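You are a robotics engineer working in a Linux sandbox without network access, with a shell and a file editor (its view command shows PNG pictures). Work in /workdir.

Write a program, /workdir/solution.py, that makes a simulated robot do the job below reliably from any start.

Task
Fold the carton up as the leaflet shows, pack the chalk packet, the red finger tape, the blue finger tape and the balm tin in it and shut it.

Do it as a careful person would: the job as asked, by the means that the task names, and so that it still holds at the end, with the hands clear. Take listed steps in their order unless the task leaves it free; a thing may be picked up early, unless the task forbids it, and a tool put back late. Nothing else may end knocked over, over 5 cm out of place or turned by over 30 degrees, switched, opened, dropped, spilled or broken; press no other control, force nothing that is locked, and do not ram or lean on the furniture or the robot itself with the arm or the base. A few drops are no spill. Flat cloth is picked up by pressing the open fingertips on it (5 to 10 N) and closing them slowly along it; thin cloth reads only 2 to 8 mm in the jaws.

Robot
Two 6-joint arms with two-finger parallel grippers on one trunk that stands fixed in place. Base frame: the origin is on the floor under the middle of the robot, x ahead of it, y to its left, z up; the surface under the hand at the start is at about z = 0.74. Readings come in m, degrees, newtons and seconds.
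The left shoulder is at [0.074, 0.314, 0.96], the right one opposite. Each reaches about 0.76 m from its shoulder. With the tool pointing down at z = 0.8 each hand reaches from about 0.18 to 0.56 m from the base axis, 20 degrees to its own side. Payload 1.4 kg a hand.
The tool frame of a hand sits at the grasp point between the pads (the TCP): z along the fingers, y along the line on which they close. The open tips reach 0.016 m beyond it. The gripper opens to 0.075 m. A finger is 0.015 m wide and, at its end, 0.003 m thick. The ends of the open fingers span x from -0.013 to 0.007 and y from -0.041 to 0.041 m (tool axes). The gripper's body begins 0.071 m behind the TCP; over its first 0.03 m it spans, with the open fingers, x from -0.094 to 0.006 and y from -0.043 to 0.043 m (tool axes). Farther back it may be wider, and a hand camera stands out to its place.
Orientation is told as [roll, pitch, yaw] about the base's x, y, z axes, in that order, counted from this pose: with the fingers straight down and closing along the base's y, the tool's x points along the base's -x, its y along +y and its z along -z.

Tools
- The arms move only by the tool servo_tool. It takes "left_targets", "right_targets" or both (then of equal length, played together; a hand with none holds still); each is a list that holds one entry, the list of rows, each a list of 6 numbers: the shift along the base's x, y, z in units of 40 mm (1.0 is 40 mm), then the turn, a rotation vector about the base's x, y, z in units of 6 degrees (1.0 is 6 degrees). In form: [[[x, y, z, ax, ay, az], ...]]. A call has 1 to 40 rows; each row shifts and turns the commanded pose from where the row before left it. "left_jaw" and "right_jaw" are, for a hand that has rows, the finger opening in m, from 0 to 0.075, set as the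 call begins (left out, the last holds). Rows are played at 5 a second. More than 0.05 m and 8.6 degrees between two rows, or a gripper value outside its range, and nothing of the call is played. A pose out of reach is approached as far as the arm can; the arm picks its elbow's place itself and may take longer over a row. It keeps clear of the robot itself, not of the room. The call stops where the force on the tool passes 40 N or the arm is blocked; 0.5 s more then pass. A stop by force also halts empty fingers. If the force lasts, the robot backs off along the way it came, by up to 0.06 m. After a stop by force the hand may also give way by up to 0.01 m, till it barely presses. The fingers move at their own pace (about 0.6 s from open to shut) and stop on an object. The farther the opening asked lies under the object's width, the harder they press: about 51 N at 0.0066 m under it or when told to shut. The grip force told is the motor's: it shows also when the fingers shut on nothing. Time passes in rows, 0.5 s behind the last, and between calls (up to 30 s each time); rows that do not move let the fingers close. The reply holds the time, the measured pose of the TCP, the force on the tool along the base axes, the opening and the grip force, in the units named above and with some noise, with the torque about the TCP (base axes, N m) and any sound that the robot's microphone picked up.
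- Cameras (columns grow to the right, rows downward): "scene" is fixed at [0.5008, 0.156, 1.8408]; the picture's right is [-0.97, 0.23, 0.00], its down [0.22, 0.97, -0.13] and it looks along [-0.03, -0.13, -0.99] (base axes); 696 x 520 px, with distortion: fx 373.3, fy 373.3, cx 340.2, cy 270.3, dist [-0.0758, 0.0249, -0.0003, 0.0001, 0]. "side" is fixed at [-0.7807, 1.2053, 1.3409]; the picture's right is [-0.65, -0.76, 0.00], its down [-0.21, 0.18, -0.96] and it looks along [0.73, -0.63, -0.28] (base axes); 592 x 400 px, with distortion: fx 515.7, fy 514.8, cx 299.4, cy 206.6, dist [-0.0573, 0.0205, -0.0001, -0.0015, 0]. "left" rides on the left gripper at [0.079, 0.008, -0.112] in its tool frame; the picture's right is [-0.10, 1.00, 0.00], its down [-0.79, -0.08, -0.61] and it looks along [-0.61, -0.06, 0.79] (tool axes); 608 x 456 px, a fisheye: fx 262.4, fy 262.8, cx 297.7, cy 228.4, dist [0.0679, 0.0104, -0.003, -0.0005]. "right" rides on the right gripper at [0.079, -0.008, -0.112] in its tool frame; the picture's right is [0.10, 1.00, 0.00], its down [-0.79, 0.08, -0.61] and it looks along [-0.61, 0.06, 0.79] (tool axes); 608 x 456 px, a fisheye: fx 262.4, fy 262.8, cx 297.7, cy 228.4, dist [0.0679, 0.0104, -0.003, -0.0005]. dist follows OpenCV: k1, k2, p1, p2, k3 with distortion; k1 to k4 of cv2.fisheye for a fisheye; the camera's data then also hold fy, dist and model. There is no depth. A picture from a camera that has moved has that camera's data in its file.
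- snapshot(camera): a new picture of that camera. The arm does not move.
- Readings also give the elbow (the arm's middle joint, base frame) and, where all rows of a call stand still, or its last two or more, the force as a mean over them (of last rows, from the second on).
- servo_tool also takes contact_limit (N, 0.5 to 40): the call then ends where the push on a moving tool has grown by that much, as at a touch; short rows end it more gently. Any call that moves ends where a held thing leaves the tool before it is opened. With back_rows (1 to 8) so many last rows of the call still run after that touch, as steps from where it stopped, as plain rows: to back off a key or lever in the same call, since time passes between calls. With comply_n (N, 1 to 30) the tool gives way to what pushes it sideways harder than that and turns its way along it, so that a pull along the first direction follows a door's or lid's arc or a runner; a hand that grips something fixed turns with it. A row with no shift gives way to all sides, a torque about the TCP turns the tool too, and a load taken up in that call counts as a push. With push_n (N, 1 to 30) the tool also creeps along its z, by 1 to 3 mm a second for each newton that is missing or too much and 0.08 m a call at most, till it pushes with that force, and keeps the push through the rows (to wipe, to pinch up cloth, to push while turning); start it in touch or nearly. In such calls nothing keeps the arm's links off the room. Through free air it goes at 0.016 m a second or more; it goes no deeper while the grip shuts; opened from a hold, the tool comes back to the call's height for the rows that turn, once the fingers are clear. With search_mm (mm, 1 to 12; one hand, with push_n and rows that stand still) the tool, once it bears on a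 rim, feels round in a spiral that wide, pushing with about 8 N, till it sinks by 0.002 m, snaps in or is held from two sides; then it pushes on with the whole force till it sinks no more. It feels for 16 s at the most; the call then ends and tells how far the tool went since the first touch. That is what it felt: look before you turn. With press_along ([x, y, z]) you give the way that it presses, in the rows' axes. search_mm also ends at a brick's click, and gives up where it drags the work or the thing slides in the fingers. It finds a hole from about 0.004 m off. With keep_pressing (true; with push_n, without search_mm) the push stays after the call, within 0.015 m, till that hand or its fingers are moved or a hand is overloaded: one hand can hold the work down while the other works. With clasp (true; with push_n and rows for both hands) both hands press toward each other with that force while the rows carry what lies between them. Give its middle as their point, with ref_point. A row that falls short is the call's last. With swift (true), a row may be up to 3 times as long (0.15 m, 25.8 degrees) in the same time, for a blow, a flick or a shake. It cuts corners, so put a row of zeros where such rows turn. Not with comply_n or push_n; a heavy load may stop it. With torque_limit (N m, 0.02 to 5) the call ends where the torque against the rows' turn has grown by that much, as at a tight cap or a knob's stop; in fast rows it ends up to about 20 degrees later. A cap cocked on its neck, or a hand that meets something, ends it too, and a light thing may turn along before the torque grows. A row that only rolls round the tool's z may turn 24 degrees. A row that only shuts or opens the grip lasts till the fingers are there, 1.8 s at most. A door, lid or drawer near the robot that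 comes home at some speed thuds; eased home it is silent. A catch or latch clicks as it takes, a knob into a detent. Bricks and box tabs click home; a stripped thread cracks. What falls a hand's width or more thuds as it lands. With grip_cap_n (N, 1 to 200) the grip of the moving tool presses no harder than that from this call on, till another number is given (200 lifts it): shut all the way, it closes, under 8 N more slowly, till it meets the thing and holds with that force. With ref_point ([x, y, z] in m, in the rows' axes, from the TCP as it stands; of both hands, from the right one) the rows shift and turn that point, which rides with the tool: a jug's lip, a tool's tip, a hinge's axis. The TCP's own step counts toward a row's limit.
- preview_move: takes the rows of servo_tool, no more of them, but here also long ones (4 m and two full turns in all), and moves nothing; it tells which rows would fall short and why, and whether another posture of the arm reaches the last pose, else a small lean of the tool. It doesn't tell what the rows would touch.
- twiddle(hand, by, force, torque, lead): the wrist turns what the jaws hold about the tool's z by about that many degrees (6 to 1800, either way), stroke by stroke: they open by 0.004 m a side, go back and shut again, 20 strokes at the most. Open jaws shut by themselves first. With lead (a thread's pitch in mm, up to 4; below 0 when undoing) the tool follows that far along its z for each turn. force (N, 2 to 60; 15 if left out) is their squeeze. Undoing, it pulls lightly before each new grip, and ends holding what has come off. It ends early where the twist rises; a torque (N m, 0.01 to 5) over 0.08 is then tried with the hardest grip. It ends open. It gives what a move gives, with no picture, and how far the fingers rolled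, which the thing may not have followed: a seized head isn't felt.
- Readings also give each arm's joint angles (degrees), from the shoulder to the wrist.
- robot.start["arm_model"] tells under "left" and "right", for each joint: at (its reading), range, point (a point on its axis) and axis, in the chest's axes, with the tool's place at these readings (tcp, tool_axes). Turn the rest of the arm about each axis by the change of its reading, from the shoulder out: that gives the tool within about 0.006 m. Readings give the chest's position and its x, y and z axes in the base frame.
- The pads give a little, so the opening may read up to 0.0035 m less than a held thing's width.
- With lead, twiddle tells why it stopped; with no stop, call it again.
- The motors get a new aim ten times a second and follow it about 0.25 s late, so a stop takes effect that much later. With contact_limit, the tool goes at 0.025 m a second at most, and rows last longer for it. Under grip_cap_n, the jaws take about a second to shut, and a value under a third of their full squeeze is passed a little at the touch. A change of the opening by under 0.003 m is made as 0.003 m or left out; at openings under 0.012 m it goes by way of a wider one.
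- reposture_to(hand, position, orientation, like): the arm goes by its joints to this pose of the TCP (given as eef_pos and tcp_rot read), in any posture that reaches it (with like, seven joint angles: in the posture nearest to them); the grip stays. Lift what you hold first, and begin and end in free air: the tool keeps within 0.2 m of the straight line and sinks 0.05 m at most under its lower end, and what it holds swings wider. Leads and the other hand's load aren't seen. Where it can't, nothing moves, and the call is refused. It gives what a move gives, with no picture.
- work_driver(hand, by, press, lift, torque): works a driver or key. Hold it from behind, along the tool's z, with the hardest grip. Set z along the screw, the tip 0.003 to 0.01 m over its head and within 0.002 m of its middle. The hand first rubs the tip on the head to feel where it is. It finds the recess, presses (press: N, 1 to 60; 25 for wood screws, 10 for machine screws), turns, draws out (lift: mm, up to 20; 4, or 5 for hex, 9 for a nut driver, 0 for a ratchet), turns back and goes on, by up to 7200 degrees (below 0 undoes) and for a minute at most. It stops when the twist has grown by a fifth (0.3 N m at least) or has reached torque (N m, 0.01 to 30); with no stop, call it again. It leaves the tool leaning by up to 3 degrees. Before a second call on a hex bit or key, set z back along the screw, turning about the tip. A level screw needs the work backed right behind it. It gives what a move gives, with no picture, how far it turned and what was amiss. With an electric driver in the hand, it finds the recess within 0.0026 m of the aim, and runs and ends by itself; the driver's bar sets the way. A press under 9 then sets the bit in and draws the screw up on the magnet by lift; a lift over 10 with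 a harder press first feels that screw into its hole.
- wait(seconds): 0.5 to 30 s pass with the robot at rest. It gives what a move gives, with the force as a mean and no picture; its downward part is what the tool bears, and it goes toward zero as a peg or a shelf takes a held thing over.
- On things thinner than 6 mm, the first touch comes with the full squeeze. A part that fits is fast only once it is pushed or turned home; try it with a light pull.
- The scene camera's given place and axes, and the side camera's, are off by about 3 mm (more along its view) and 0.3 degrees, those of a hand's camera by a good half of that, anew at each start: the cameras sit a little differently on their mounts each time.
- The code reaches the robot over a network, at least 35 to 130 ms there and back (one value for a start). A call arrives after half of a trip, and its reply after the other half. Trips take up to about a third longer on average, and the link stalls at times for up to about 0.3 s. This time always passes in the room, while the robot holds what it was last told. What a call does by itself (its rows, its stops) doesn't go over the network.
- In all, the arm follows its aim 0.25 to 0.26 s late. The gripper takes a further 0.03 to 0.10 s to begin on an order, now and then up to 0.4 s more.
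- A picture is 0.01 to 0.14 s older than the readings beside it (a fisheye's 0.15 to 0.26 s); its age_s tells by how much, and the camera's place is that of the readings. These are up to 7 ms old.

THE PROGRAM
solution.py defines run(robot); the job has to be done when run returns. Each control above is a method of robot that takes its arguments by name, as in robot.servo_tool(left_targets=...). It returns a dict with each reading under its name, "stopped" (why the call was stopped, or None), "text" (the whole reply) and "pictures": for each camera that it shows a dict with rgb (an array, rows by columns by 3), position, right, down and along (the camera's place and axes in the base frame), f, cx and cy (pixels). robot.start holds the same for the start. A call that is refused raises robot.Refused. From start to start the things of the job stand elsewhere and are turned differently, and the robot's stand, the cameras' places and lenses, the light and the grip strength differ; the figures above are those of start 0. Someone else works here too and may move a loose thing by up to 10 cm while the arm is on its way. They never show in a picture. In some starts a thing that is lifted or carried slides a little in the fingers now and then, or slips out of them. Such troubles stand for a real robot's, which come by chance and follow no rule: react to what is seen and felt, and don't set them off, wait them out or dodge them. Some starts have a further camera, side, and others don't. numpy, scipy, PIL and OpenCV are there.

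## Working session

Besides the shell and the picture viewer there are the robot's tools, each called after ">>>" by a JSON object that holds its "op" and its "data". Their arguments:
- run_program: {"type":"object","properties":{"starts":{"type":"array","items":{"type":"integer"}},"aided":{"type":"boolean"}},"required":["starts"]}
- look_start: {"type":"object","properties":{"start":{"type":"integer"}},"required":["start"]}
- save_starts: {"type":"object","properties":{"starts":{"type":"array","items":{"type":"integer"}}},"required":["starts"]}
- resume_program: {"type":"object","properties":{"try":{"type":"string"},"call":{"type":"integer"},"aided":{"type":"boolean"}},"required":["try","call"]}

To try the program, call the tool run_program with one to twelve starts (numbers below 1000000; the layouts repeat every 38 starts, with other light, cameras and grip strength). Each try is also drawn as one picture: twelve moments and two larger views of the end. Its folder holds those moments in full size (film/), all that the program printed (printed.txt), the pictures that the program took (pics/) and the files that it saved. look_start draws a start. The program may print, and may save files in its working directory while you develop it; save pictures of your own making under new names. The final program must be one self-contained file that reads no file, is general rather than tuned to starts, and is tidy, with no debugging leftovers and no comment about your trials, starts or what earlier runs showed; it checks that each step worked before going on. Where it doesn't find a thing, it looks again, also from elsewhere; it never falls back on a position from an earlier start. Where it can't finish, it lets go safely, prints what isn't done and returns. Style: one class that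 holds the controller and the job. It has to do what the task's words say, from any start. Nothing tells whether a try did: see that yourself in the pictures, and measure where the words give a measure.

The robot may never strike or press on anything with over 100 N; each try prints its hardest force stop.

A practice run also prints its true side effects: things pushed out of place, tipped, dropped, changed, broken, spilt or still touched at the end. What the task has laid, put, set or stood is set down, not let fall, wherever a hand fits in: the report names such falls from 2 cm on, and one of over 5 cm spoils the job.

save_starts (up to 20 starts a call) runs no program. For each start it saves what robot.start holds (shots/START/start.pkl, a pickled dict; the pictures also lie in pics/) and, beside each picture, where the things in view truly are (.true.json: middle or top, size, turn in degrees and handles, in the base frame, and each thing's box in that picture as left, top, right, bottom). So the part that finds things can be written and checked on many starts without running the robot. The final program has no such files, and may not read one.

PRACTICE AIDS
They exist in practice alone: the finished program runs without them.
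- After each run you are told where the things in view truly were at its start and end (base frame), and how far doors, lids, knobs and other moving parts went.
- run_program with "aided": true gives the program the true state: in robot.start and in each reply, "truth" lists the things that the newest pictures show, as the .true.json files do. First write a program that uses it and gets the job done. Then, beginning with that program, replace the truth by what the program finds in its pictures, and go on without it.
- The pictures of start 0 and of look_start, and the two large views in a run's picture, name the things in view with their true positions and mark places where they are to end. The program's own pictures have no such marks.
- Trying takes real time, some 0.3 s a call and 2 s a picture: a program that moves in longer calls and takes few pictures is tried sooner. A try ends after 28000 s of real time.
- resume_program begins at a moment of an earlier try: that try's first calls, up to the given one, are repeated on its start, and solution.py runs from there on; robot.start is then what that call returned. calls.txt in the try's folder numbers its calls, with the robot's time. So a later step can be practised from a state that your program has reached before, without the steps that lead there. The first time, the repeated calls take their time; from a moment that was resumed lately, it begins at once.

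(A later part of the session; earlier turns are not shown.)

>>> {"op": "run_program", "data": {"starts": [310,311,312,313,314,315,316,317,318,319], "aided": false}}

```text
start 310: the program ran to its end; ended at 1563 s after 1512 calls; force stops 1, the hardest at 40 N; side effects: none; picture: runs/153_start310/film.png
truly, at the start (base frame, m): carton middle [0.353, 0.107, 0.741], turned 165.0 degrees; chalk packet middle [0.458, 0.36, 0.752], turned -96.0 degrees; carton inside top [0.352, 0.105, 0.743], turned 165.0 degrees; finger tape middle [0.467, 0.485, 0.75], turned 27.0 degrees; finger tape middle [0.651, -0.213, 0.75], turned 111.0 degrees; balm tin middle [0.461, -0.358, 0.75], turned 93.0 degrees; carton front wall middle [0.381, 0.21, 0.741], turned to -0.0 degrees (shut 90.0, open 0.0); carton wall top middle [0.388, 0.236, 0.741], turned to -0.0 degrees (shut 90.0, open 0.0); carton right front ear middle [0.264, 0.242, 0.741], turned to -0.0 degrees (shut 90.0, open 0.0); carton inner wall middle [0.395, 0.263, 0.741], turned to -0.0 degrees (shut 90.0, open 0.0); carton right side middle [0.236, 0.139, 0.741], turned to 0.0 degrees (shut 90.0, open 0.0); carton left front ear middle [0.498, 0.179, 0.741], turned to -0.0 degrees (shut 90.0, open 0.0); carton left side middle [0.47, 0.075, 0.741], turned to 0.0 degrees (shut 90.0, open 0.0); carton back wall middle [0.325, 0.004, 0.741], turned to -0.0 degrees (shut 90.0, open 0.0); carton right back ear middle [0.208, 0.037, 0.741], turned to 0.0 degrees (shut 90.0, open 0.0); carton lid flap middle [0.273, -0.186, 0.741], turned to 0.0 degrees (shut 90.0, open 0.0)
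truly, at the end (base frame, m): carton middle [0.396, 0.087, 0.741], turned -179.0 degrees; chalk packet middle [0.351, 0.059, 0.755], turned -179.0 degrees; carton inside top [0.396, 0.086, 0.743], turned -179.0 degrees; finger tape middle [0.438, 0.062, 0.753], turned -85.0 degrees; finger tape middle [0.352, 0.129, 0.753], turned -166.0 degrees; balm tin middle [0.431, 0.129, 0.753], turned 166.0 degrees; carton right front ear middle [0.328, 0.165, 0.766], turned to 89.6 degrees (shut 90.0, open 0.0); carton wall top middle [0.395, 0.166, 0.79], turned to 93.6 degrees (shut 90.0, open 0.0); carton front wall middle [0.395, 0.169, 0.766], turned to 89.4 degrees (shut 90.0, open 0.0); carton inner wall middle [0.395, 0.162, 0.766], turned to 85.5 degrees (shut 90.0, open 0.0); carton lid flap middle [0.395, 0.158, 0.767], turned to 85.9 degrees (shut 90.0, open 0.0); carton left front ear middle [0.462, 0.166, 0.766], turned to 89.6 degrees (shut 90.0, open 0.0); carton right side middle [0.3, 0.086, 0.766], turned to 91.0 degrees (shut 90.0, open 0.0); carton right lid wing middle [0.304, 0.082, 0.77], turned to 90.1 degrees (shut 90.0, open 0.0); carton lid middle [0.396, 0.08, 0.789], turned to 93.7 degrees (shut 90.0, open 0.0); carton left lid wing middle [0.487, 0.084, 0.77], turned to 92.7 degrees (shut 90.0, open 0.0)
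truly, parts that move: carton front wall turns from 90 (shut) to 0 (open) degrees: -0 at the start, -0.1 to 90.8 on the way, 89.4 at the end; carton wall top turns from 90 (shut) to 0 (open) degrees: -0 at the start, -0 to 98.6 on the way, 93.6 at the end; carton right front ear turns from 90 (shut) to 0 (open) degrees: -0 at the start, -72.8 to 166.7 on the way, 89.6 at the end; carton inner wall turns from 90 (shut) to 0 (open) degrees: -0 at the start, -0.3 to 110.7 on the way, 85.5 at the end; carton right side turns from 90 (shut) to 0 (open) degrees: 0 at the start, 0 to 159 on the way, 91 at the end; carton left front ear turns from 90 (shut) to 0 (open) degrees: -0 at the start, -27.9 to 165.5 on the way, 89.6 at the end; carton left side turns from 90 (shut) to 0 (open) degrees: 0 at the start, 0 to 146.5 on the way, 89.8 at the end; carton back wall turns from 90 (shut) to 0 (open) degrees: -0 at the start, -0.1 to 90.6 on the way, 87.5 at the end
Trying again: stopped in row 27 (left hand): the force on the tool passed its limit at 40 N (the readings are from after the stop); the commanded pose is now the measured one

start 311: the program ran to its end; ended at 1532 s after 1502 calls; force stops 0; side effects: none; picture: runs/153_start311/film.png
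truly, at the start (base frame, m): carton middle [0.445, 0.082, 0.741], turned 163.0 degrees; chalk packet middle [0.344, 0.415, 0.752], turned 106.0 degrees; carton inside top [0.445, 0.081, 0.743], turned 163.0 degrees; finger tape middle [0.575, 0.419, 0.75], turned 36.0 degrees; finger tape middle [0.518, -0.375, 0.75], turned -54.0 degrees; balm tin middle [0.405, -0.331, 0.75], turned 78.0 degrees; carton right lid wing middle [0.279, -0.088, 0.741], turned to 0.0 degrees (shut 90.0, open 0.0); carton right front ear middle [0.36, 0.22, 0.741], turned to -0.0 degrees (shut 90.0, open 0.0); carton right side middle [0.329, 0.117, 0.741], turned to 0.0 degrees (shut 90.0, open 0.0); carton lid middle [0.386, -0.116, 0.741], turned to 0.0 degrees (shut 90.0, open 0.0); carton lid flap middle [0.359, -0.209, 0.741], turned to 0.0 degrees (shut 90.0, open 0.0); carton front wall middle [0.476, 0.184, 0.741], turned to -0.0 degrees (shut 90.0, open 0.0); carton right back ear middle [0.299, 0.016, 0.741], turned to 0.0 degrees (shut 90.0, open 0.0); carton wall top middle [0.484, 0.211, 0.741], turned to -0.0 degrees (shut 90.0, open 0.0); carton back wall middle [0.415, -0.019, 0.741], turned to -0.0 degrees (shut 90.0, open 0.0); carton inner wall middle [0.492, 0.237, 0.741], turned to -0.0 degrees (shut 90.0, open 0.0)
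truly, at the end (base frame, m): carton middle [0.405, 0.077, 0.741], turned 179.0 degrees; chalk packet middle [0.367, 0.052, 0.755], turned 179.0 degrees; carton inside top [0.405, 0.075, 0.743], turned 179.0 degrees; finger tape middle [0.449, 0.055, 0.753], turned -69.0 degrees; finger tape middle [0.365, 0.112, 0.753], turned 44.0 degrees; balm tin middle [0.447, 0.113, 0.753], turned 168.0 degrees; carton right front ear middle [0.34, 0.157, 0.766], turned to 89.6 degrees (shut 90.0, open 0.0); carton wall top middle [0.407, 0.155, 0.79], turned to 92.9 degrees (shut 90.0, open 0.0); carton front wall middle [0.407, 0.158, 0.766], turned to 89.4 degrees (shut 90.0, open 0.0); carton inner wall middle [0.407, 0.151, 0.766], turned to 86.3 degrees (shut 90.0, open 0.0); carton lid flap middle [0.407, 0.147, 0.766], turned to 85.7 degrees (shut 90.0, open 0.0); carton right side middle [0.309, 0.079, 0.766], turned to 89.7 degrees (shut 90.0, open 0.0); carton left front ear middle [0.475, 0.153, 0.766], turned to 89.6 degrees (shut 90.0, open 0.0); carton right lid wing middle [0.314, 0.074, 0.77], turned to 90.4 degrees (shut 90.0, open 0.0); carton lid middle [0.405, 0.07, 0.788], turned to 94.0 degrees (shut 90.0, open 0.0); carton left lid wing middle [0.497, 0.07, 0.77], turned to 92.3 degrees (shut 90.0, open 0.0)
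truly, parts that move: carton right lid wing turns from 90 (shut) to 0 (open) degrees: 0 at the start, 0 to 172 on the way, 90.4 at the end; carton right front ear turns from 90 (shut) to 0 (open) degrees: -0 at the start, -70.7 to 166.2 on the way, 89.6 at the end; carton right side turns from 90 (shut) to 0 (open) degrees: 0 at the start, 0 to 158.4 on the way, 89.7 at the end; carton lid turns from 90 (shut) to 0 (open) degrees: 0 at the start, -1.6 to 94.9 on the way, 94 at the end; carton lid flap turns from 90 (shut) to 0 (open) degrees: 0 at the start, 0 to 112.2 on the way, 85.7 at the end; carton front wall turns from 90 (shut) to 0 (open) degrees: -0 at the start, -0.1 to 91.4 on the way, 89.4 at the end; carton right back ear turns from 90 (shut) to 0 (open) degrees: 0 at the start, -70.6 to 163 on the way, 89.4 at the end; carton wall top turns from 90 (shut) to 0 (open) degrees: -0 at the start, -0 to 97.7 on the way, 92.9 at the end

start 312: the program ran to its end; ended at 1505 s after 1469 calls; force stops 0; side effects: none; picture: runs/153_start312/film.png
truly, at the start (base frame, m): carton middle [0.515, 0.076, 0.741], turned -176.0 degrees; chalk packet middle [0.652, 0.35, 0.752], turned -10.0 degrees; carton inside top [0.515, 0.074, 0.743], turned -176.0 degrees; finger tape middle [0.522, 0.323, 0.75], turned 134.0 degrees; finger tape middle [0.655, -0.326, 0.75], turned -70.0 degrees; balm tin middle [0.456, -0.3, 0.75], turned -130.0 degrees; carton right back ear middle [0.401, -0.038, 0.741], turned to 0.0 degrees (shut 90.0, open 0.0); carton right lid wing middle [0.418, -0.141, 0.741], turned to 0.0 degrees (shut 90.0, open 0.0); carton right side middle [0.394, 0.068, 0.741], turned to 0.0 degrees (shut 90.0, open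 0.0); carton lid middle [0.529, -0.131, 0.741], turned to 0.0 degrees (shut 90.0, open 0.0); carton back wall middle [0.522, -0.03, 0.741], turned to -0.0 degrees (shut 90.0, open 0.0); carton lid flap middle [0.535, -0.227, 0.741], turned to 0.0 degrees (shut 90.0, open 0.0); carton right front ear middle [0.387, 0.175, 0.741], turned to -0.0 degrees (shut 90.0, open 0.0); carton left lid wing middle [0.64, -0.127, 0.741], turned to 0.0 degrees (shut 90.0, open 0.0); carton left back ear middle [0.643, -0.021, 0.741], turned to 0.0 degrees (shut 90.0, open 0.0); carton front wall middle [0.508, 0.182, 0.741], turned to -0.0 degrees (shut 90.0, open 0.0)
truly, at the end (base frame, m): carton middle [0.413, 0.059, 0.741], turned 179.0 degrees; chalk packet middle [0.371, 0.029, 0.755], turned -1.0 degrees; carton inside top [0.413, 0.057, 0.743], turned 179.0 degrees; finger tape middle [0.454, 0.025, 0.753], turned 44.0 degrees; finger tape middle [0.371, 0.089, 0.753], turned 17.0 degrees; balm tin middle [0.448, 0.096, 0.753], turned -37.0 degrees; carton right front ear middle [0.347, 0.138, 0.766], turned to 89.6 degrees (shut 90.0, open 0.0); carton wall top middle [0.415, 0.138, 0.791], turned to 89.4 degrees (shut 90.0, open 0.0); carton front wall middle [0.415, 0.141, 0.766], turned to 89.4 degrees (shut 90.0, open 0.0); carton inner wall middle [0.415, 0.134, 0.766], turned to 89.8 degrees (shut 90.0, open 0.0); carton lid flap middle [0.414, 0.129, 0.767], turned to 86.0 degrees (shut 90.0, open 0.0); carton left front ear middle [0.482, 0.136, 0.766], turned to 89.6 degrees (shut 90.0, open 0.0); carton right side middle [0.317, 0.061, 0.766], turned to 90.1 degrees (shut 90.0, open 0.0); carton right lid wing middle [0.321, 0.056, 0.77], turned to 89.9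 degrees (shut 90.0, open 0.0); carton lid middle [0.413, 0.052, 0.789], turned to 93.7 degrees (shut 90.0, open 0.0); carton right back ear middle [0.343, -0.018, 0.766], turned to 89.4 degrees (shut 90.0, open 0.0)
truly, parts that move: carton right back ear turns from 90 (shut) to 0 (open) degrees: 0 at the start, -69.3 to 163.8 on the way, 89.4 at the end; carton right lid wing turns from 90 (shut) to 0 (open) degrees: 0 at the start, 0 to 172 on the way, 89.9 at the end; carton right side turns from 90 (shut) to 0 (open) degrees: 0 at the start, 0 to 157.9 on the way, 90.1 at the end; carton lid turns from 90 (shut) to 0 (open) degrees: 0 at the start, -3.1 to 94.5 on the way, 93.7 at the end; carton back wall turns from 90 (shut) to 0 (open) degrees: -0 at the start, -0.1 to 90.5 on the way, 87.6 at the end; carton lid flap turns from 90 (shut) to 0 (open) degrees: 0 at the start, 0 to 112.2 on the way, 86 at the end; carton right front ear turns from 90 (shut) to 0 (open) degrees: -0 at the start, -69.3 to 166.5 on the way, 89.6 at the end; carton left lid wing turns from 90 (shut) to 0 (open) degrees: 0 at the start, 0 to 172 on the way, 93.4 at the end

start 313: the program ran to its end; ended at 1683 s after 1614 calls; force stops 0; side effects: none; picture: runs/153_start313/film.png
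truly, at the start (base frame, m): carton middle [0.292, 0.021, 0.741], turned 159.0 degrees; chalk packet middle [0.518, 0.278, 0.752], turned -20.0 degrees; carton inside top [0.291, 0.02, 0.743], turned 159.0 degrees; finger tape middle [0.468, 0.434, 0.75], turned -53.0 degrees; finger tape middle [0.299, -0.354, 0.75], turned -75.0 degrees; balm tin middle [0.603, -0.273, 0.75], turned -57.0 degrees; carton inner wall middle [0.351, 0.172, 0.741], turned to -0.0 degrees (shut 90.0, open 0.0); carton wall top middle [0.341, 0.146, 0.741], turned to -0.0 degrees (shut 90.0, open 0.0); carton front wall middle [0.331, 0.12, 0.741], turned to -0.0 degrees (shut 90.0, open 0.0); carton left front ear middle [0.444, 0.077, 0.741], turned to -0.0 degrees (shut 90.0, open 0.0); carton right front ear middle [0.219, 0.165, 0.741], turned to -0.0 degrees (shut 90.0, open 0.0); carton left back ear middle [0.366, -0.121, 0.741], turned to 0.0 degrees (shut 90.0, open 0.0); carton left lid wing middle [0.318, -0.215, 0.741], turned to 0.0 degrees (shut 90.0, open 0.0); carton back wall middle [0.253, -0.078, 0.741], turned to -0.0 degrees (shut 90.0, open 0.0); carton lid middle [0.216, -0.172, 0.741], turned to -0.0 degrees (shut 90.0, open 0.0); carton left side middle [0.405, -0.023, 0.741], turned to 0.0 degrees (shut 90.0, open 0.0)
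truly, at the end (base frame, m): carton middle [0.396, 0.078, 0.741], turned 178.0 degrees; chalk packet middle [0.352, 0.053, 0.755], turned -2.0 degrees; carton inside top [0.396, 0.076, 0.743], turned 178.0 degrees; finger tape middle [0.439, 0.053, 0.753], turned -164.0 degrees; finger tape middle [0.357, 0.122, 0.753], turned 28.0 degrees; balm tin middle [0.435, 0.119, 0.753], turned 31.0 degrees; carton wall top middle [0.398, 0.156, 0.79], turned to 93.7 degrees (shut 90.0, open 0.0); carton front wall middle [0.398, 0.16, 0.766], turned to 89.4 degrees (shut 90.0, open 0.0); carton inner wall middle [0.398, 0.153, 0.766], turned to 85.5 degrees (shut 90.0, open 0.0); carton lid flap middle [0.398, 0.148, 0.768], turned to 86.2 degrees (shut 90.0, open 0.0); carton left front ear middle [0.465, 0.154, 0.766], turned to 89.6 degrees (shut 90.0, open 0.0); carton right side middle [0.299, 0.081, 0.766], turned to 90.1 degrees (shut 90.0, open 0.0); carton right lid wing middle [0.304, 0.076, 0.77], turned to 90.6 degrees (shut 90.0, open 0.0); carton lid middle [0.396, 0.071, 0.789], turned to 93.5 degrees (shut 90.0, open 0.0); wrist wrap pack middle [0.62, 0.35, 0.79], turned -90.0 degrees; carton left lid wing middle [0.486, 0.071, 0.77], turned to 93.7 degrees (shut 90.0, open 0.0)
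truly, parts that move: carton inner wall turns from 90 (shut) to 0 (open) degrees: -0 at the start, -0.2 to 109.9 on the way, 85.5 at the end; carton wall top turns from 90 (shut) to 0 (open) degrees: -0 at the start, -0 to 98.6 on the way, 93.7 at the end; carton front wall turns from 90 (shut) to 0 (open) degrees: -0 at the start, -0.1 to 91.1 on the way, 89.4 at the end; carton left front ear turns from 90 (shut) to 0 (open) degrees: -0 at the start, -38.4 to 168.3 on the way, 89.6 at the end; carton right front ear turns from 90 (shut) to 0 (open) degrees: -0 at the start, -72.1 to 165.9 on the way, 89.6 at the end; carton left back ear turns from 90 (shut) to 0 (open) degrees: 0 at the start, -34.1 to 168.7 on the way, 89.4 at the end; carton left lid wing turns from 90 (shut) to 0 (open) degrees: 0 at the start, 0 to 172 on the way, 93.7 at the end; carton back wall turns from 90 (shut) to 0 (open) degrees: -0 at the start, -0.1 to 90.6 on the way, 87.5 at the end

start 314: the program ran to its end; ended at 1528 s after 1483 calls; force stops 1, the hardest at 40 N; side effects: none; picture: runs/153_start314/film.png
truly, at the start (base frame, m): carton middle [0.383, 0.034, 0.741], turned 155.0 degrees; chalk packet middle [0.304, 0.444, 0.752], turned -4.0 degrees; carton inside top [0.382, 0.033, 0.743], turned 155.0 degrees; finger tape middle [0.431, 0.382, 0.75], turned 37.0 degrees; finger tape middle [0.505, -0.341, 0.75], turned -109.0 degrees; balm tin middle [0.438, -0.436, 0.75], turned -32.0 degrees; carton right side middle [0.274, 0.086, 0.741], turned to 0.0 degrees (shut 90.0, open 0.0); carton right front ear middle [0.32, 0.183, 0.741], turned to -0.0 degrees (shut 90.0, open 0.0); carton front wall middle [0.429, 0.13, 0.741],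 turned to -0.0 degrees (shut 90.0, open 0.0); carton wall top middle [0.441, 0.156, 0.741], turned to -0.0 degrees (shut 90.0, open 0.0); carton right back ear middle [0.229, -0.01, 0.741], turned to 0.0 degrees (shut 90.0, open 0.0); carton inner wall middle [0.452, 0.18, 0.741], turned to -0.0 degrees (shut 90.0, open 0.0); carton back wall middle [0.338, -0.062, 0.741], turned to -0.0 degrees (shut 90.0, open 0.0); carton left side middle [0.493, -0.018, 0.741], turned to 0.0 degrees (shut 90.0, open 0.0); carton left front ear middle [0.539, 0.08, 0.741], turned to -0.0 degrees (shut 90.0, open 0.0); carton lid flap middle [0.253, -0.24, 0.741], turned to 0.0 degrees (shut 90.0, open 0.0)
truly, at the end (base frame, m): carton middle [0.406, 0.078, 0.741], turned 179.0 degrees; chalk packet middle [0.367, 0.051, 0.755], turned -1.0 degrees; carton inside top [0.406, 0.076, 0.743], turned 179.0 degrees; finger tape middle [0.451, 0.047, 0.753], turned -66.0 degrees; finger tape middle [0.372, 0.119, 0.753], turned -15.0 degrees; balm tin middle [0.449, 0.117, 0.753], turned 76.0 degrees; carton right front ear middle [0.34, 0.157, 0.766], turned to 89.6 degrees (shut 90.0, open 0.0); carton wall top middle [0.407, 0.157, 0.79], turned to 91.6 degrees (shut 90.0, open 0.0); carton front wall middle [0.407, 0.16, 0.766], turned to 89.4 degrees (shut 90.0, open 0.0); carton inner wall middle [0.407, 0.153, 0.766], turned to 87.6 degrees (shut 90.0, open 0.0); carton lid flap middle [0.407, 0.148, 0.766], turned to 85.7 degrees (shut 90.0, open 0.0); carton right side middle [0.31, 0.08, 0.766], turned to 90.1 degrees (shut 90.0, open 0.0); carton left front ear middle [0.475, 0.155, 0.766], turned to 89.6 degrees (shut 90.0, open 0.0); carton right lid wing middle [0.314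, 0.075, 0.769], turned to 90.4 degrees (shut 90.0, open 0.0); carton lid middle [0.406, 0.071, 0.788], turned to 94.0 degrees (shut 90.0, open 0.0); carton left lid wing middle [0.497, 0.072, 0.769], turned to 92.1 degrees (shut 90.0, open 0.0)
truly, parts that move: carton right side turns from 90 (shut) to 0 (open) degrees: 0 at the start, 0 to 158.7 on the way, 90.1 at the end; carton right front ear turns from 90 (shut) to 0 (open) degrees: -0 at the start, -71.9 to 165 on the way, 89.6 at the end; carton front wall turns from 90 (shut) to 0 (open) degrees: -0 at the start, -0.4 to 91.5 on the way, 89.4 at the end; carton wall top turns from 90 (shut) to 0 (open) degrees: -0 at the start, -0 to 97.8 on the way, 91.6 at the end; carton right back ear turns from 90 (shut) to 0 (open) degrees: 0 at the start, -71.8 to 171.1 on the way, 89.4 at the end; carton inner wall turns from 90 (shut) to 0 (open) degrees: -0 at the start, -0.1 to 110 on the way, 87.6 at the end; carton back wall turns from 90 (shut) to 0 (open) degrees: -0 at the start, -0.1 to 90.6 on the way, 87.5 at the end; carton left side turns from 90 (shut) to 0 (open) degrees: 0 at the start, 0 to 149.7 on the way, 90 at the end
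Trying again: stopped in row 29 (left hand): the force on the tool passed its limit at 40 N (the readings are from after the stop); the commanded pose is now the measured one
Trying again: a move would fall short

start 315: the program ran to its end; ended at 1797 s after 1597 calls; force stops 0; side effects: none; picture: runs/153_start315/film.png
truly, at the start (base frame, m): carton middle [0.5, -0.014, 0.741], turned 149.0 degrees; chalk packet middle [0.646, 0.348, 0.752], turned -145.0 degrees; carton inside top [0.499, -0.016, 0.743], turned 149.0 degrees; finger tape middle [0.487, 0.309, 0.75], turned 170.0 degrees; finger tape middle [0.694, -0.409, 0.75], turned -179.0 degrees; balm tin middle [0.639, -0.333, 0.75], turned 137.0 degrees; carton lid middle [0.395, -0.193, 0.741], turned to 0.0 degrees (shut 90.0, open 0.0); carton right lid wing middle [0.298, -0.139, 0.741], turned to 0.0 degrees (shut 90.0, open 0.0); carton lid flap middle [0.345, -0.276, 0.741], turned to 0.0 degrees (shut 90.0, open 0.0); carton back wall middle [0.446, -0.106, 0.741], turned to -0.0 degrees (shut 90.0, open 0.0); carton right back ear middle [0.342, -0.043, 0.741], turned to 0.0 degrees (shut 90.0, open 0.0); carton left lid wing middle [0.488, -0.252, 0.741], turned to 0.0 degrees (shut 90.0, open 0.0); carton left back ear middle [0.55, -0.167, 0.741], turned to 0.0 degrees (shut 90.0, open 0.0); carton right side middle [0.396, 0.048, 0.741], turned to 0.0 degrees (shut 90.0, open 0.0); carton left side middle [0.605, -0.076, 0.741], turned to 0.0 degrees (shut 90.0, open 0.0); carton front wall middle [0.555, 0.077, 0.741], turned to -0.0 degrees (shut 90.0, open 0.0)
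truly, at the end (base frame, m): carton middle [0.418, 0.076, 0.741], turned 180.0 degrees; chalk packet middle [0.372, 0.049, 0.755], turned 180.0 degrees; carton inside top [0.418, 0.075, 0.743], turned 180.0 degrees; finger tape middle [0.46, 0.049, 0.753], turned 80.0 degrees; finger tape middle [0.379, 0.113, 0.753], turned -79.0 degrees; balm tin middle [0.459, 0.113, 0.753], turned -130.0 degrees; carton right front ear middle [0.351, 0.155, 0.766], turned to 89.6 degrees (shut 90.0, open 0.0); carton wall top middle [0.418, 0.155, 0.791], turned to 89.2 degrees (shut 90.0, open 0.0); carton front wall middle [0.418, 0.158, 0.766], turned to 89.4 degrees (shut 90.0, open 0.0); carton inner wall middle [0.418, 0.151, 0.767], turned to 89.9 degrees (shut 90.0, open 0.0); carton lid flap middle [0.418, 0.147, 0.765], turned to 85.1 degrees (shut 90.0, open 0.0); carton right side middle [0.322, 0.077, 0.766], turned to 89.7 degrees (shut 90.0, open 0.0); carton left front ear middle [0.486, 0.155, 0.766], turned to 89.6 degrees (shut 90.0, open 0.0); carton right lid wing middle [0.326, 0.072, 0.769], turned to 89.8 degrees (shut 90.0, open 0.0); carton lid middle [0.418, 0.069, 0.788], turned to 94.6 degrees (shut 90.0, open 0.0); carton right back ear middle [0.349, -0.002, 0.766], turned to 89.4 degrees (shut 90.0, open 0.0)
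truly, parts that move: carton lid turns from 90 (shut) to 0 (open) degrees: 0 at the start, -1.7 to 94.9 on the way, 94.6 at the end; carton right lid wing turns from 90 (shut) to 0 (open) degrees: 0 at the start, 0 to 172 on the way, 89.8 at the end; carton lid flap turns from 90 (shut) to 0 (open) degrees: 0 at the start, 0 to 111.8 on the way, 85.1 at the end; carton back wall turns from 90 (shut) to 0 (open) degrees: -0 at the start, -0.2 to 90.5 on the way, 87.6 at the end; carton right back ear turns from 90 (shut) to 0 (open) degrees: 0 at the start, -72.8 to 158.7 on the way, 89.4 at the end; carton left lid wing turns from 90 (shut) to 0 (open) degrees: 0 at the start, 0 to 172 on the way, 97 at the end; carton left back ear turns from 90 (shut) to 0 (open) degrees: 0 at the start, -34.8 to 166.3 on the way, 89.4 at the end; carton right side turns from 90 (shut) to 0 (open) degrees: 0 at the start, 0 to 159 on the way, 89.7 at the end

start 316: the program ran to its end; ended at 1679 s after 1594 calls; force stops 0; side effects: none; picture: runs/153_start316/film.png
truly, at the start (base frame, m): carton middle [0.467, -0.074, 0.741], turned -180.0 degrees; chalk packet middle [0.639, 0.327, 0.752], turned 112.0 degrees; carton inside top [0.467, -0.076, 0.743], turned -180.0 degrees; finger tape middle [0.451, 0.277, 0.75], turned -55.0 degrees; finger tape middle [0.547, -0.457, 0.75], turned -54.0 degrees; balm tin middle [0.687, -0.338, 0.75], turned -24.0 degrees; carton right lid wing middle [0.356, -0.285, 0.741], turned to 0.0 degrees (shut 90.0, open 0.0); carton lid flap middle [0.467, -0.378, 0.741], turned to 0.0 degrees (shut 90.0, open 0.0); carton lid middle [0.467, -0.281, 0.741], turned to 0.0 degrees (shut 90.0, open 0.0); carton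 right back ear middle [0.346, -0.18, 0.741], turned to 0.0 degrees (shut 90.0, open 0.0)
truly, at the end (base frame, m): carton middle [0.41, 0.06, 0.741], turned 180.0 degrees; chalk packet middle [0.37, 0.028, 0.755], turned 179.0 degrees; carton inside top [0.41, 0.058, 0.743], turned 180.0 degrees; finger tape middle [0.452, 0.028, 0.753], turned -142.0 degrees; balm tin middle [0.451, 0.093, 0.753], turned 68.0 degrees; carton right front ear middle [0.344, 0.138, 0.766], turned to 89.6 degrees (shut 90.0, open 0.0); carton wall top middle [0.411, 0.138, 0.79], turned to 93.3 degrees (shut 90.0, open 0.0); carton front wall middle [0.411, 0.141, 0.766], turned to 89.4 degrees (shut 90.0, open 0.0); carton inner wall middle [0.411, 0.134, 0.766], turned to 85.9 degrees (shut 90.0, open 0.0); carton lid flap middle [0.411, 0.13, 0.766], turned to 85.7 degrees (shut 90.0, open 0.0); carton left front ear middle [0.478, 0.138, 0.766], turned to 89.6 degrees (shut 90.0, open 0.0); carton right side middle [0.314, 0.06, 0.766], turned to 90.9 degrees (shut 90.0, open 0.0); carton right lid wing middle [0.319, 0.055, 0.769], turned to 90.4 degrees (shut 90.0, open 0.0); carton lid middle [0.41, 0.052, 0.788], turned to 94.0 degrees (shut 90.0, open 0.0); carton back wall middle [0.41, -0.023, 0.766], turned to 87.5 degrees (shut 90.0, open 0.0); carton left lid wing middle [0.501, 0.055, 0.77], turned to 94.3 degrees (shut 90.0, open 0.0)
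truly, parts that move: carton right lid wing turns from 90 (shut) to 0 (open) degrees: 0 at the start, 0 to 172 on the way, 90.4 at the end; carton lid flap turns from 90 (shut) to 0 (open) degrees: 0 at the start, 0 to 115.2 on the way, 85.7 at the end; carton lid turns from 90 (shut) to 0 (open) degrees: 0 at the start, -1.6 to 94.9 on the way, 94 at the end; carton right back ear turns from 90 (shut) to 0 (open) degrees: 0 at the start, -73.3 to 171.8 on the way, 89.7 at the end; carton right side turns from 90 (shut) to 0 (open) degrees: 0 at the start, 0 to 159.2 on the way, 90.9 at the end; carton right front ear turns from 90 (shut) to 0 (open) degrees: -0 at the start, -73.4 to 168.3 on the way, 89.6 at the end; carton inner wall turns from 90 (shut) to 0 (open) degrees: -0 at the start, -0 to 110.5 on the way, 85.9 at the end; carton back wall turns from 90 (shut) to 0 (open) degrees: -0 at the start, -0.1 to 90.5 on the way, 87.5 at the end

start 317: the program ran to its end; ended at 1924 s after 1893 calls; force stops 0; side effects: kit chalk was dropped, not set down; chalk packet was let fall 5 cm into its place; picture: runs/153_start317/film.png
truly, at the start (base frame, m): carton middle [0.461, 0.008, 0.741], turned 152.0 degrees; chalk packet middle [0.629, 0.253, 0.752], turned -139.0 degrees; carton inside top [0.46, 0.006, 0.743], turned 152.0 degrees; finger tape middle [0.589, 0.423, 0.75], turned 62.0 degrees; finger tape middle [0.525, -0.35, 0.75], turned 165.0 degrees; balm tin middle [0.452, -0.462, 0.75], turned -152.0 degrees; carton lid flap middle [0.317, -0.26, 0.741], turned to 0.0 degrees (shut 90.0, open 0.0); carton lid middle [0.363, -0.175, 0.741], turned to -0.0 degrees (shut 90.0, open 0.0); carton left lid wing middle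 [0.459, -0.23, 0.741], turned to 0.0 degrees (shut 90.0, open 0.0); carton right lid wing middle [0.264, -0.125, 0.741], turned to 0.0 degrees (shut 90.0, open 0.0); carton right front ear middle [0.405, 0.16, 0.741], turned to -0.0 degrees (shut 90.0, open 0.0)
truly, at the end (base frame, m): carton middle [0.408, 0.048, 0.741], turned 178.0 degrees; chalk packet middle [0.496, 0.164, 0.765], turned -161.0 degrees; carton inside top [0.408, 0.046, 0.743], turned 178.0 degrees; finger tape middle [0.589, 0.423, 0.75], turned 62.0 degrees; finger tape middle [0.547, -0.352, 0.75], turned 166.0 degrees; balm tin middle [0.452, -0.462, 0.75], turned -152.0 degrees; carton lid flap middle [0.402, -0.205, 0.872], turned to 50.0 degrees (shut 90.0, open 0.0); carton right front ear middle [0.343, 0.128, 0.766], turned to 89.6 degrees (shut 90.0, open 0.0); carton right lid wing middle [0.312, -0.129, 0.828], turned to 90.3 degrees (shut 90.0, open 0.0); carton wall top middle [0.411, 0.126, 0.791], turned to 89.6 degrees (shut 90.0, open 0.0); carton front wall middle [0.411, 0.13, 0.766], turned to 89.4 degrees (shut 90.0, open 0.0); carton lid middle [0.404, -0.139, 0.811], turned to -1.4 degrees (shut 90.0, open 0.0); carton inner wall middle [0.41, 0.122, 0.766], turned to 89.6 degrees (shut 90.0, open 0.0); carton right side middle [0.312, 0.05, 0.766], turned to 89.8 degrees (shut 90.0, open 0.0); carton left front ear middle [0.478, 0.124, 0.766], turned to 89.6 degrees (shut 90.0, open 0.0); carton left lid wing middle [0.495, -0.133, 0.828], turned to 92.5 degrees (shut 90.0, open 0.0)
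truly, parts that move: carton lid flap turns from 90 (shut) to 0 (open) degrees: 0 at the start, 0 to 105.4 on the way, 50 at the end; carton lid turns from 90 (shut) to 0 (open) degrees: -0 at the start, -1.4 to 9.1 on the way, -1.4 at the end; carton left lid wing turns from 90 (shut) to 0 (open) degrees: 0 at the start, 0 to 172 on the way, 92.5 at the end; carton right lid wing turns from 90 (shut) to 0 (open) degrees: 0 at the start, 0 to 172 on the way, 90.3 at the end; carton right front ear turns from 90 (shut) to 0 (open) degrees: -0 at the start, -71.7 to 165.7 on the way, 89.6 at the end; carton right side turns from 90 (shut) to 0 (open) degrees: 0 at the start, 0 to 158.7 on the way, 89.8 at the end; carton right back ear turns from 90 (shut) to 0 (open) degrees: 0 at the start, -71.6 to 163.3 on the way, 85.2 at the end; carton back wall turns from 90 (shut) to 0 (open) degrees: -0 at the start, -0.1 to 89.6 on the way, 34.2 at the end
Trying again: the left hand cannot reach [0.34  0.077 0.743]
Trying again: the chalk packet is not to be seen from close by
Trying again: the chalk packet is not to be seen from close by
Trying again: the chalk packet is not to be seen from close by
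Trying again: the chalk packet is not to be seen from close by
Trying again: the chalk packet is not to be seen from close by
Trying again: the chalk packet is not to be seen from close by
Trying again: the chalk packet is not to be seen from close by
Trying again: the chalk packet is not to be seen from close by
Gave up: the chalk packet does not get into the carton. Not done: packing; shutting the lid

start 318: the program ran to its end; ended at 1588 s after 1571 calls; force stops 0; side effects: none; picture: runs/153_start318/film.png
truly, at the start (base frame, m): carton middle [0.469, 0.162, 0.741], turned 162.0 degrees; chalk packet middle [0.553, 0.444, 0.752], turned -62.0 degrees; carton inside top [0.469, 0.16, 0.743], turned 162.0 degrees; finger tape middle [0.359, 0.483, 0.75], turned -14.0 degrees; finger tape middle [0.448, -0.23, 0.75], turned 130.0 degrees; balm tin middle [0.602, -0.217, 0.75], turned -119.0 degrees; carton right lid wing middle [0.3, -0.005, 0.741], turned to 0.0 degrees (shut 90.0, open 0.0); carton lid flap middle [0.378, -0.128, 0.741], turned to 0.0 degrees (shut 90.0, open 0.0); carton lid middle [0.407, -0.036, 0.741], turned to 0.0 degrees (shut 90.0, open 0.0); carton right back ear middle [0.322, 0.098, 0.741], turned to 0.0 degrees (shut 90.0, open 0.0); carton right side middle [0.353, 0.199, 0.741], turned to 0.0 degrees (shut 90.0, open 0.0); carton right front ear middle [0.386, 0.301, 0.741], turned to -0.0 degrees (shut 90.0, open 0.0); carton back wall middle [0.437, 0.061, 0.741], turned to -0.0 degrees (shut 90.0, open 0.0); carton left lid wing middle [0.511, -0.072, 0.741], turned to 0.0 degrees (shut 90.0, open 0.0); carton front wall middle [0.501, 0.263, 0.741], turned to -0.0 degrees (shut 90.0, open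 0.0); carton wall top middle [0.509, 0.29, 0.741], turned to -0.0 degrees (shut 90.0, open 0.0)
truly, at the end (base frame, m): carton middle [0.419, 0.116, 0.741], turned 179.0 degrees; chalk packet middle [0.374, 0.093, 0.755], turned 178.0 degrees; carton inside top [0.419, 0.114, 0.743], turned 179.0 degrees; finger tape middle [0.462, 0.087, 0.753], turned -136.0 degrees; finger tape middle [0.384, 0.155, 0.753], turned -151.0 degrees; balm tin middle [0.464, 0.156, 0.753], turned -63.0 degrees; carton right front ear middle [0.354, 0.195, 0.766], turned to 89.6 degrees (shut 90.0, open 0.0); carton wall top middle [0.421, 0.194, 0.791], turned to 89.3 degrees (shut 90.0, open 0.0); carton front wall middle [0.421, 0.197, 0.766], turned to 89.4 degrees (shut 90.0, open 0.0); carton inner wall middle [0.421, 0.19, 0.767], turned to 90.2 degrees (shut 90.0, open 0.0); carton lid flap middle [0.421, 0.186, 0.764], turned to 84.5 degrees (shut 90.0, open 0.0); carton right side middle [0.323, 0.117, 0.766], turned to 90.1 degrees (shut 90.0, open 0.0); carton right lid wing middle [0.328, 0.112, 0.768], turned to 91.1 degrees (shut 90.0, open 0.0); carton left front ear middle [0.488, 0.193, 0.766], turned to 89.6 degrees (shut 90.0, open 0.0); carton lid middle [0.419, 0.109, 0.787], turned to 94.9 degrees (shut 90.0, open 0.0); carton right back ear middle [0.349, 0.038, 0.766], turned to 89.5 degrees (shut 90.0, open 0.0)
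truly, parts that move: carton right lid wing turns from 90 (shut) to 0 (open) degrees: 0 at the start, 0 to 172 on the way, 91.1 at the end; carton lid flap turns from 90 (shut) to 0 (open) degrees: 0 at the start, 0 to 110.6 on the way, 84.5 at the end; carton lid turns from 90 (shut) to 0 (open) degrees: 0 at the start, -1.4 to 94.9 on the way, 94.9 at the end; carton right back ear turns from 90 (shut) to 0 (open) degrees: 0 at the start, -69.8 to 169.6 on the way, 89.5 at the end; carton right side turns from 90 (shut) to 0 (open) degrees: 0 at the start, 0 to 158.1 on the way, 90.1 at the end; carton right front ear turns from 90 (shut) to 0 (open) degrees: -0 at the start, -69.8 to 162 on the way, 89.6 at the end; carton back wall turns from 90 (shut) to 0 (open) degrees: -0 at the start, -0.1 to 90.6 on the way, 87.6 at the end; carton left lid wing turns from 90 (shut) to 0 (open) degrees: 0 at the start, 0 to 172 on the way, 96.2 at the end

start 319: the program ran to its end; ended at 1705 s after 1628 calls; force stops 1, the hardest at 40 N; side effects: none; picture: runs/153_start319/film.png
truly, at the start (base frame, m): carton middle [0.488, 0.031, 0.741], turned 152.0 degrees; chalk packet middle [0.666, 0.238, 0.752], turned 46.0 degrees; carton inside top [0.488, 0.029, 0.743], turned 152.0 degrees; finger tape middle [0.462, 0.283, 0.75], turned 14.0 degrees; finger tape middle [0.633, -0.508, 0.75], turned -113.0 degrees; balm tin middle [0.499, -0.414, 0.75], turned -107.0 degrees; carton right lid wing middle [0.291, -0.101, 0.741], turned to 0.0 degrees (shut 90.0, open 0.0); carton lid flap middle [0.344, -0.236, 0.741], turned to 0.0 degrees (shut 90.0, open 0.0); carton lid middle [0.39, -0.151, 0.741], turned to 0.0 degrees (shut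 90.0, open 0.0); carton right back ear middle [0.332, -0.004, 0.741], turned to 0.0 degrees (shut 90.0, open 0.0); carton back wall middle [0.438, -0.062, 0.741], turned to -0.0 degrees (shut 90.0, open 0.0); carton left lid wing middle [0.486, -0.207, 0.741], turned to 0.0 degrees (shut 90.0, open 0.0); carton left back ear middle [0.544, -0.12, 0.741], turned to 0.0 degrees (shut 90.0, open 0.0); carton right side middle [0.382, 0.089, 0.741], turned to 0.0 degrees (shut 90.0, open 0.0); carton right front ear middle [0.433, 0.183, 0.741], turned to -0.0 degrees (shut 90.0, open 0.0); carton left side middle [0.595, -0.027, 0.741], turned to 0.0 degrees (shut 90.0, open 0.0)
truly, at the end (base frame, m): carton middle [0.418, 0.076, 0.741], turned 178.0 degrees; chalk packet middle [0.372, 0.055, 0.755], turned -1.0 degrees; carton inside top [0.418, 0.074, 0.743], turned 178.0 degrees; finger tape middle [0.459, 0.048, 0.753], turned -76.0 degrees; finger tape middle [0.379, 0.122, 0.753], turned -1.0 degrees; balm tin middle [0.461, 0.113, 0.753], turned -6.0 degrees; carton right front ear middle [0.353, 0.156, 0.766], turned to 89.6 degrees (shut 90.0, open 0.0); carton wall top middle [0.42, 0.154, 0.79], turned to 94.1 degrees (shut 90.0, open 0.0); carton front wall middle [0.42, 0.158, 0.766], turned to 89.4 degrees (shut 90.0, open 0.0); carton inner wall middle [0.42, 0.151, 0.766], turned to 85.1 degrees (shut 90.0, open 0.0); carton lid flap middle [0.42, 0.146, 0.766], turned to 85.7 degrees (shut 90.0, open 0.0); carton right side middle [0.321, 0.079, 0.766], turned to 90.0 degrees (shut 90.0, open 0.0); carton right lid wing middle [0.326, 0.074, 0.769], turned to 90.4 degrees (shut 90.0, open 0.0); carton left front ear middle [0.487, 0.152, 0.766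], turned to 89.6 degrees (shut 90.0, open 0.0); carton lid middle [0.418, 0.069, 0.788], turned to 94.0 degrees (shut 90.0, open 0.0); carton right back ear middle [0.347, -0.001, 0.766], turned to 89.4 degrees (shut 90.0, open 0.0)
truly, parts that move: carton right lid wing turns from 90 (shut) to 0 (open) degrees: 0 at the start, 0 to 172 on the way, 90.4 at the end; carton lid flap turns from 90 (shut) to 0 (open) degrees: 0 at the start, 0 to 111.4 on the way, 85.7 at the end; carton lid turns from 90 (shut) to 0 (open) degrees: 0 at the start, -1.5 to 94.9 on the way, 94 at the end; carton right back ear turns from 90 (shut) to 0 (open) degrees: 0 at the start, -69.3 to 163.4 on the way, 89.4 at the end; carton back wall turns from 90 (shut) to 0 (open) degrees: -0 at the start, -0.1 to 90.5 on the way, 87.5 at the end; carton left lid wing turns from 90 (shut) to 0 (open) degrees: 0 at the start, 0 to 172 on the way, 96.2 at the end; carton left back ear turns from 90 (shut) to 0 (open) degrees: 0 at the start, -28.1 to 166 on the way, 89.4 at the end; carton right side turns from 90 (shut) to 0 (open) degrees: 0 at the start, 0 to 158 on the way, 90 at the end
Trying again: stopped in row 28 (left hand): the force on the tool passed its limit at 40 N (the readings are from after the stop); the commanded pose is now the measured one
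```

```bash
cd /workdir; sed -n 150,260p src/g_pack.py; ls runs/153_start317/pics/*.png | sed 's/.*\///' | sort -n | tail -48 | tr '\n' ' '
```

```text
            raise Fault(f"the {name} cannot be set aside")
        self.draw_near(name)

    def draw_near(self, name):
        """Hook the shut fingers over the far edge of an item that cannot be taken where it lies, and pull it nearer."""
        def plan(length, tilt, sign):
            return [Way(hook + pull * part, slant(sign * np.cross(UP, homeward), 0, -homeward, tilt - 170 * part), opening=0)
                    for part in np.linspace(0, length, 4)]

        def free(length):
            track = np.r_[place[:2], TABLE] + np.linspace(0, length, 8)[:, None] * pull
            return all(self.gap(other, track).min() > item.radius + 0.005 for other in set(self.items) - {name})

        item, place = ITEMS[name], self.items[name]
        homeward, axes = self.homeward(item.hand, place), about(UP, place[2]).T[:2]
        pull = homeward if item.round else max([*axes, *-axes], key=homeward.dot)
        depth = (item.solids[0][1][:, :2] @ axes @ pull).max()
        hook = np.r_[place[:2], TABLE + item.height - 0.008] - pull * (depth + 0.017)
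        plans = product(filter(free, (0.17, 0.1, 0.05)), (35, 45, 50, 55, 59), (1, -1))
        start, *ways = self.choose(item.hand, (plan(*choice) for choice in plans), elbow=28)
        self.travel(item.hand, start, 0)
        self.move({item.hand: ways + [ways[-1]._replace(at=ways[-1].at - 0.01 * pull)]}, step=0.007)
        self.rise(item.hand, TABLE + 0.06)
        self.items[name] = place + np.r_[(ways[-1].at - start.at - 0.01 * pull)[:2], 0]

    def pack(self):
        for name in ITEMS:
            self.pack_item(name)

    def packed(self, name):
        x, y = (about(UP, -self.place[2]) @ np.r_[self.items[name][:2] - self.place[:2], 0])[:2]
        return abs(x) < 0.08 and abs(y) < 0.065

    def gap(self, name, points):
        """How far the points lie from the item."""
        item, place = ITEMS[name], self.items[name]
        offsets = abs((points - np.r_[place[:2], TABLE]) @ about(UP, place[2]))[:, :2]
        if item.round:
            return np.linalg.norm(offsets, axis=1) - item.radius
        return np.linalg.norm((offsets - item.solids[0][1].max(0)[:2]).clip(0), axis=1)

    def slot(self, name):
        """The item's own place in the carton, or the nearest one where it and the fingers have room."""
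        grid = np.array([ITEMS[name].slot, *product(np.linspace(-0.052, 0.052, 27), np.linspace(-0.04, 0.04, 21))])
        spots = self.at(0, 0) - grid @ [self.robotward, self.near * self.lidward]
        cost = np.linalg.norm(grid - grid[0], axis=1)
        for other in filter(self.packed, set(self.items) - {name}):
            for along, room in (0, 0.031), (0.031, 0.01), (-0.031, 0.01):
                cost += 30 * (room - self.gap(other, spots + along * self.robotward)).clip(0)
        return spots[cost.argmin()]

    def pack_item(self, name):
        item, hand = ITEMS[name], ITEMS[name].hand

        def look():
            self.withdraw(self.other(hand))
            self.look_in(hand)
            seen = self.find_item(self.inside, name, self.slot(name), 0.03, 0.001)[1]
            if seen is None:
                self.close_look(name)
            else:
                self.items[name] = seen

        def act(_):
            for lean, swerve in product((8, 17, 26, 32, 38), (0, 25) if item.round else (0,)):
                camera = self.outward(hand) * cos(swerve) + self.robotward * sin(swerve) if item.round else self.robotward
                put = Way(self.slot(name) + (0.005 + CARD) * UP, slant(camera, lean))
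                take = next((way for way in self.grasps(name, lean, [0]) if self.reachable(hand, way)), None)
                if take and self.reachable(hand, put):
                    return self.carry(name, take, put)
            self.set_aside(name)

        self.persist(f"the {name} does not get into the carton", look, lambda: self.packed(name), act, 8)

    def look_in(self, hand):
        turn = slant(self.robotward, 5, -self.outward(hand), 15)
        self.inside = self.peer(hand, Way(self.at(0, 0, 0.12) + self.outward(hand) * 0.01 - self.robotward * 0.02, turn), {})
1724_left.png 1730_scene.png 1734_scene.png 1738_left.png 1742_left.png 1747_left.png 1753_scene.png 1757_scene.png 1761_left.png 1765_left.png 1770_left.png 1776_scene.png 1780_scene.png 1784_left.png 1788_left.png 1793_left.png 1802_left.png 1808_scene.png 1812_scene.png 1816_left.png 1820_left.png 1825_left.png 1831_scene.png 1835_scene.png 1839_left.png 1843_left.png 1848_left.png 1854_scene.png 1858_scene.png 1862_left.png 1866_left.png 1871_left.png 1880_left.png 1886_scene.png 1890_scene.png 1894_left.png 1898_left.png 1903_left.png 1909_scene.png 1913_scene.png 1917_left.png 1921_left.png 1926_left.png 1932_scene.png 1936_scene.png 1940_left.png 1944_left.png 1949_left.png 
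```

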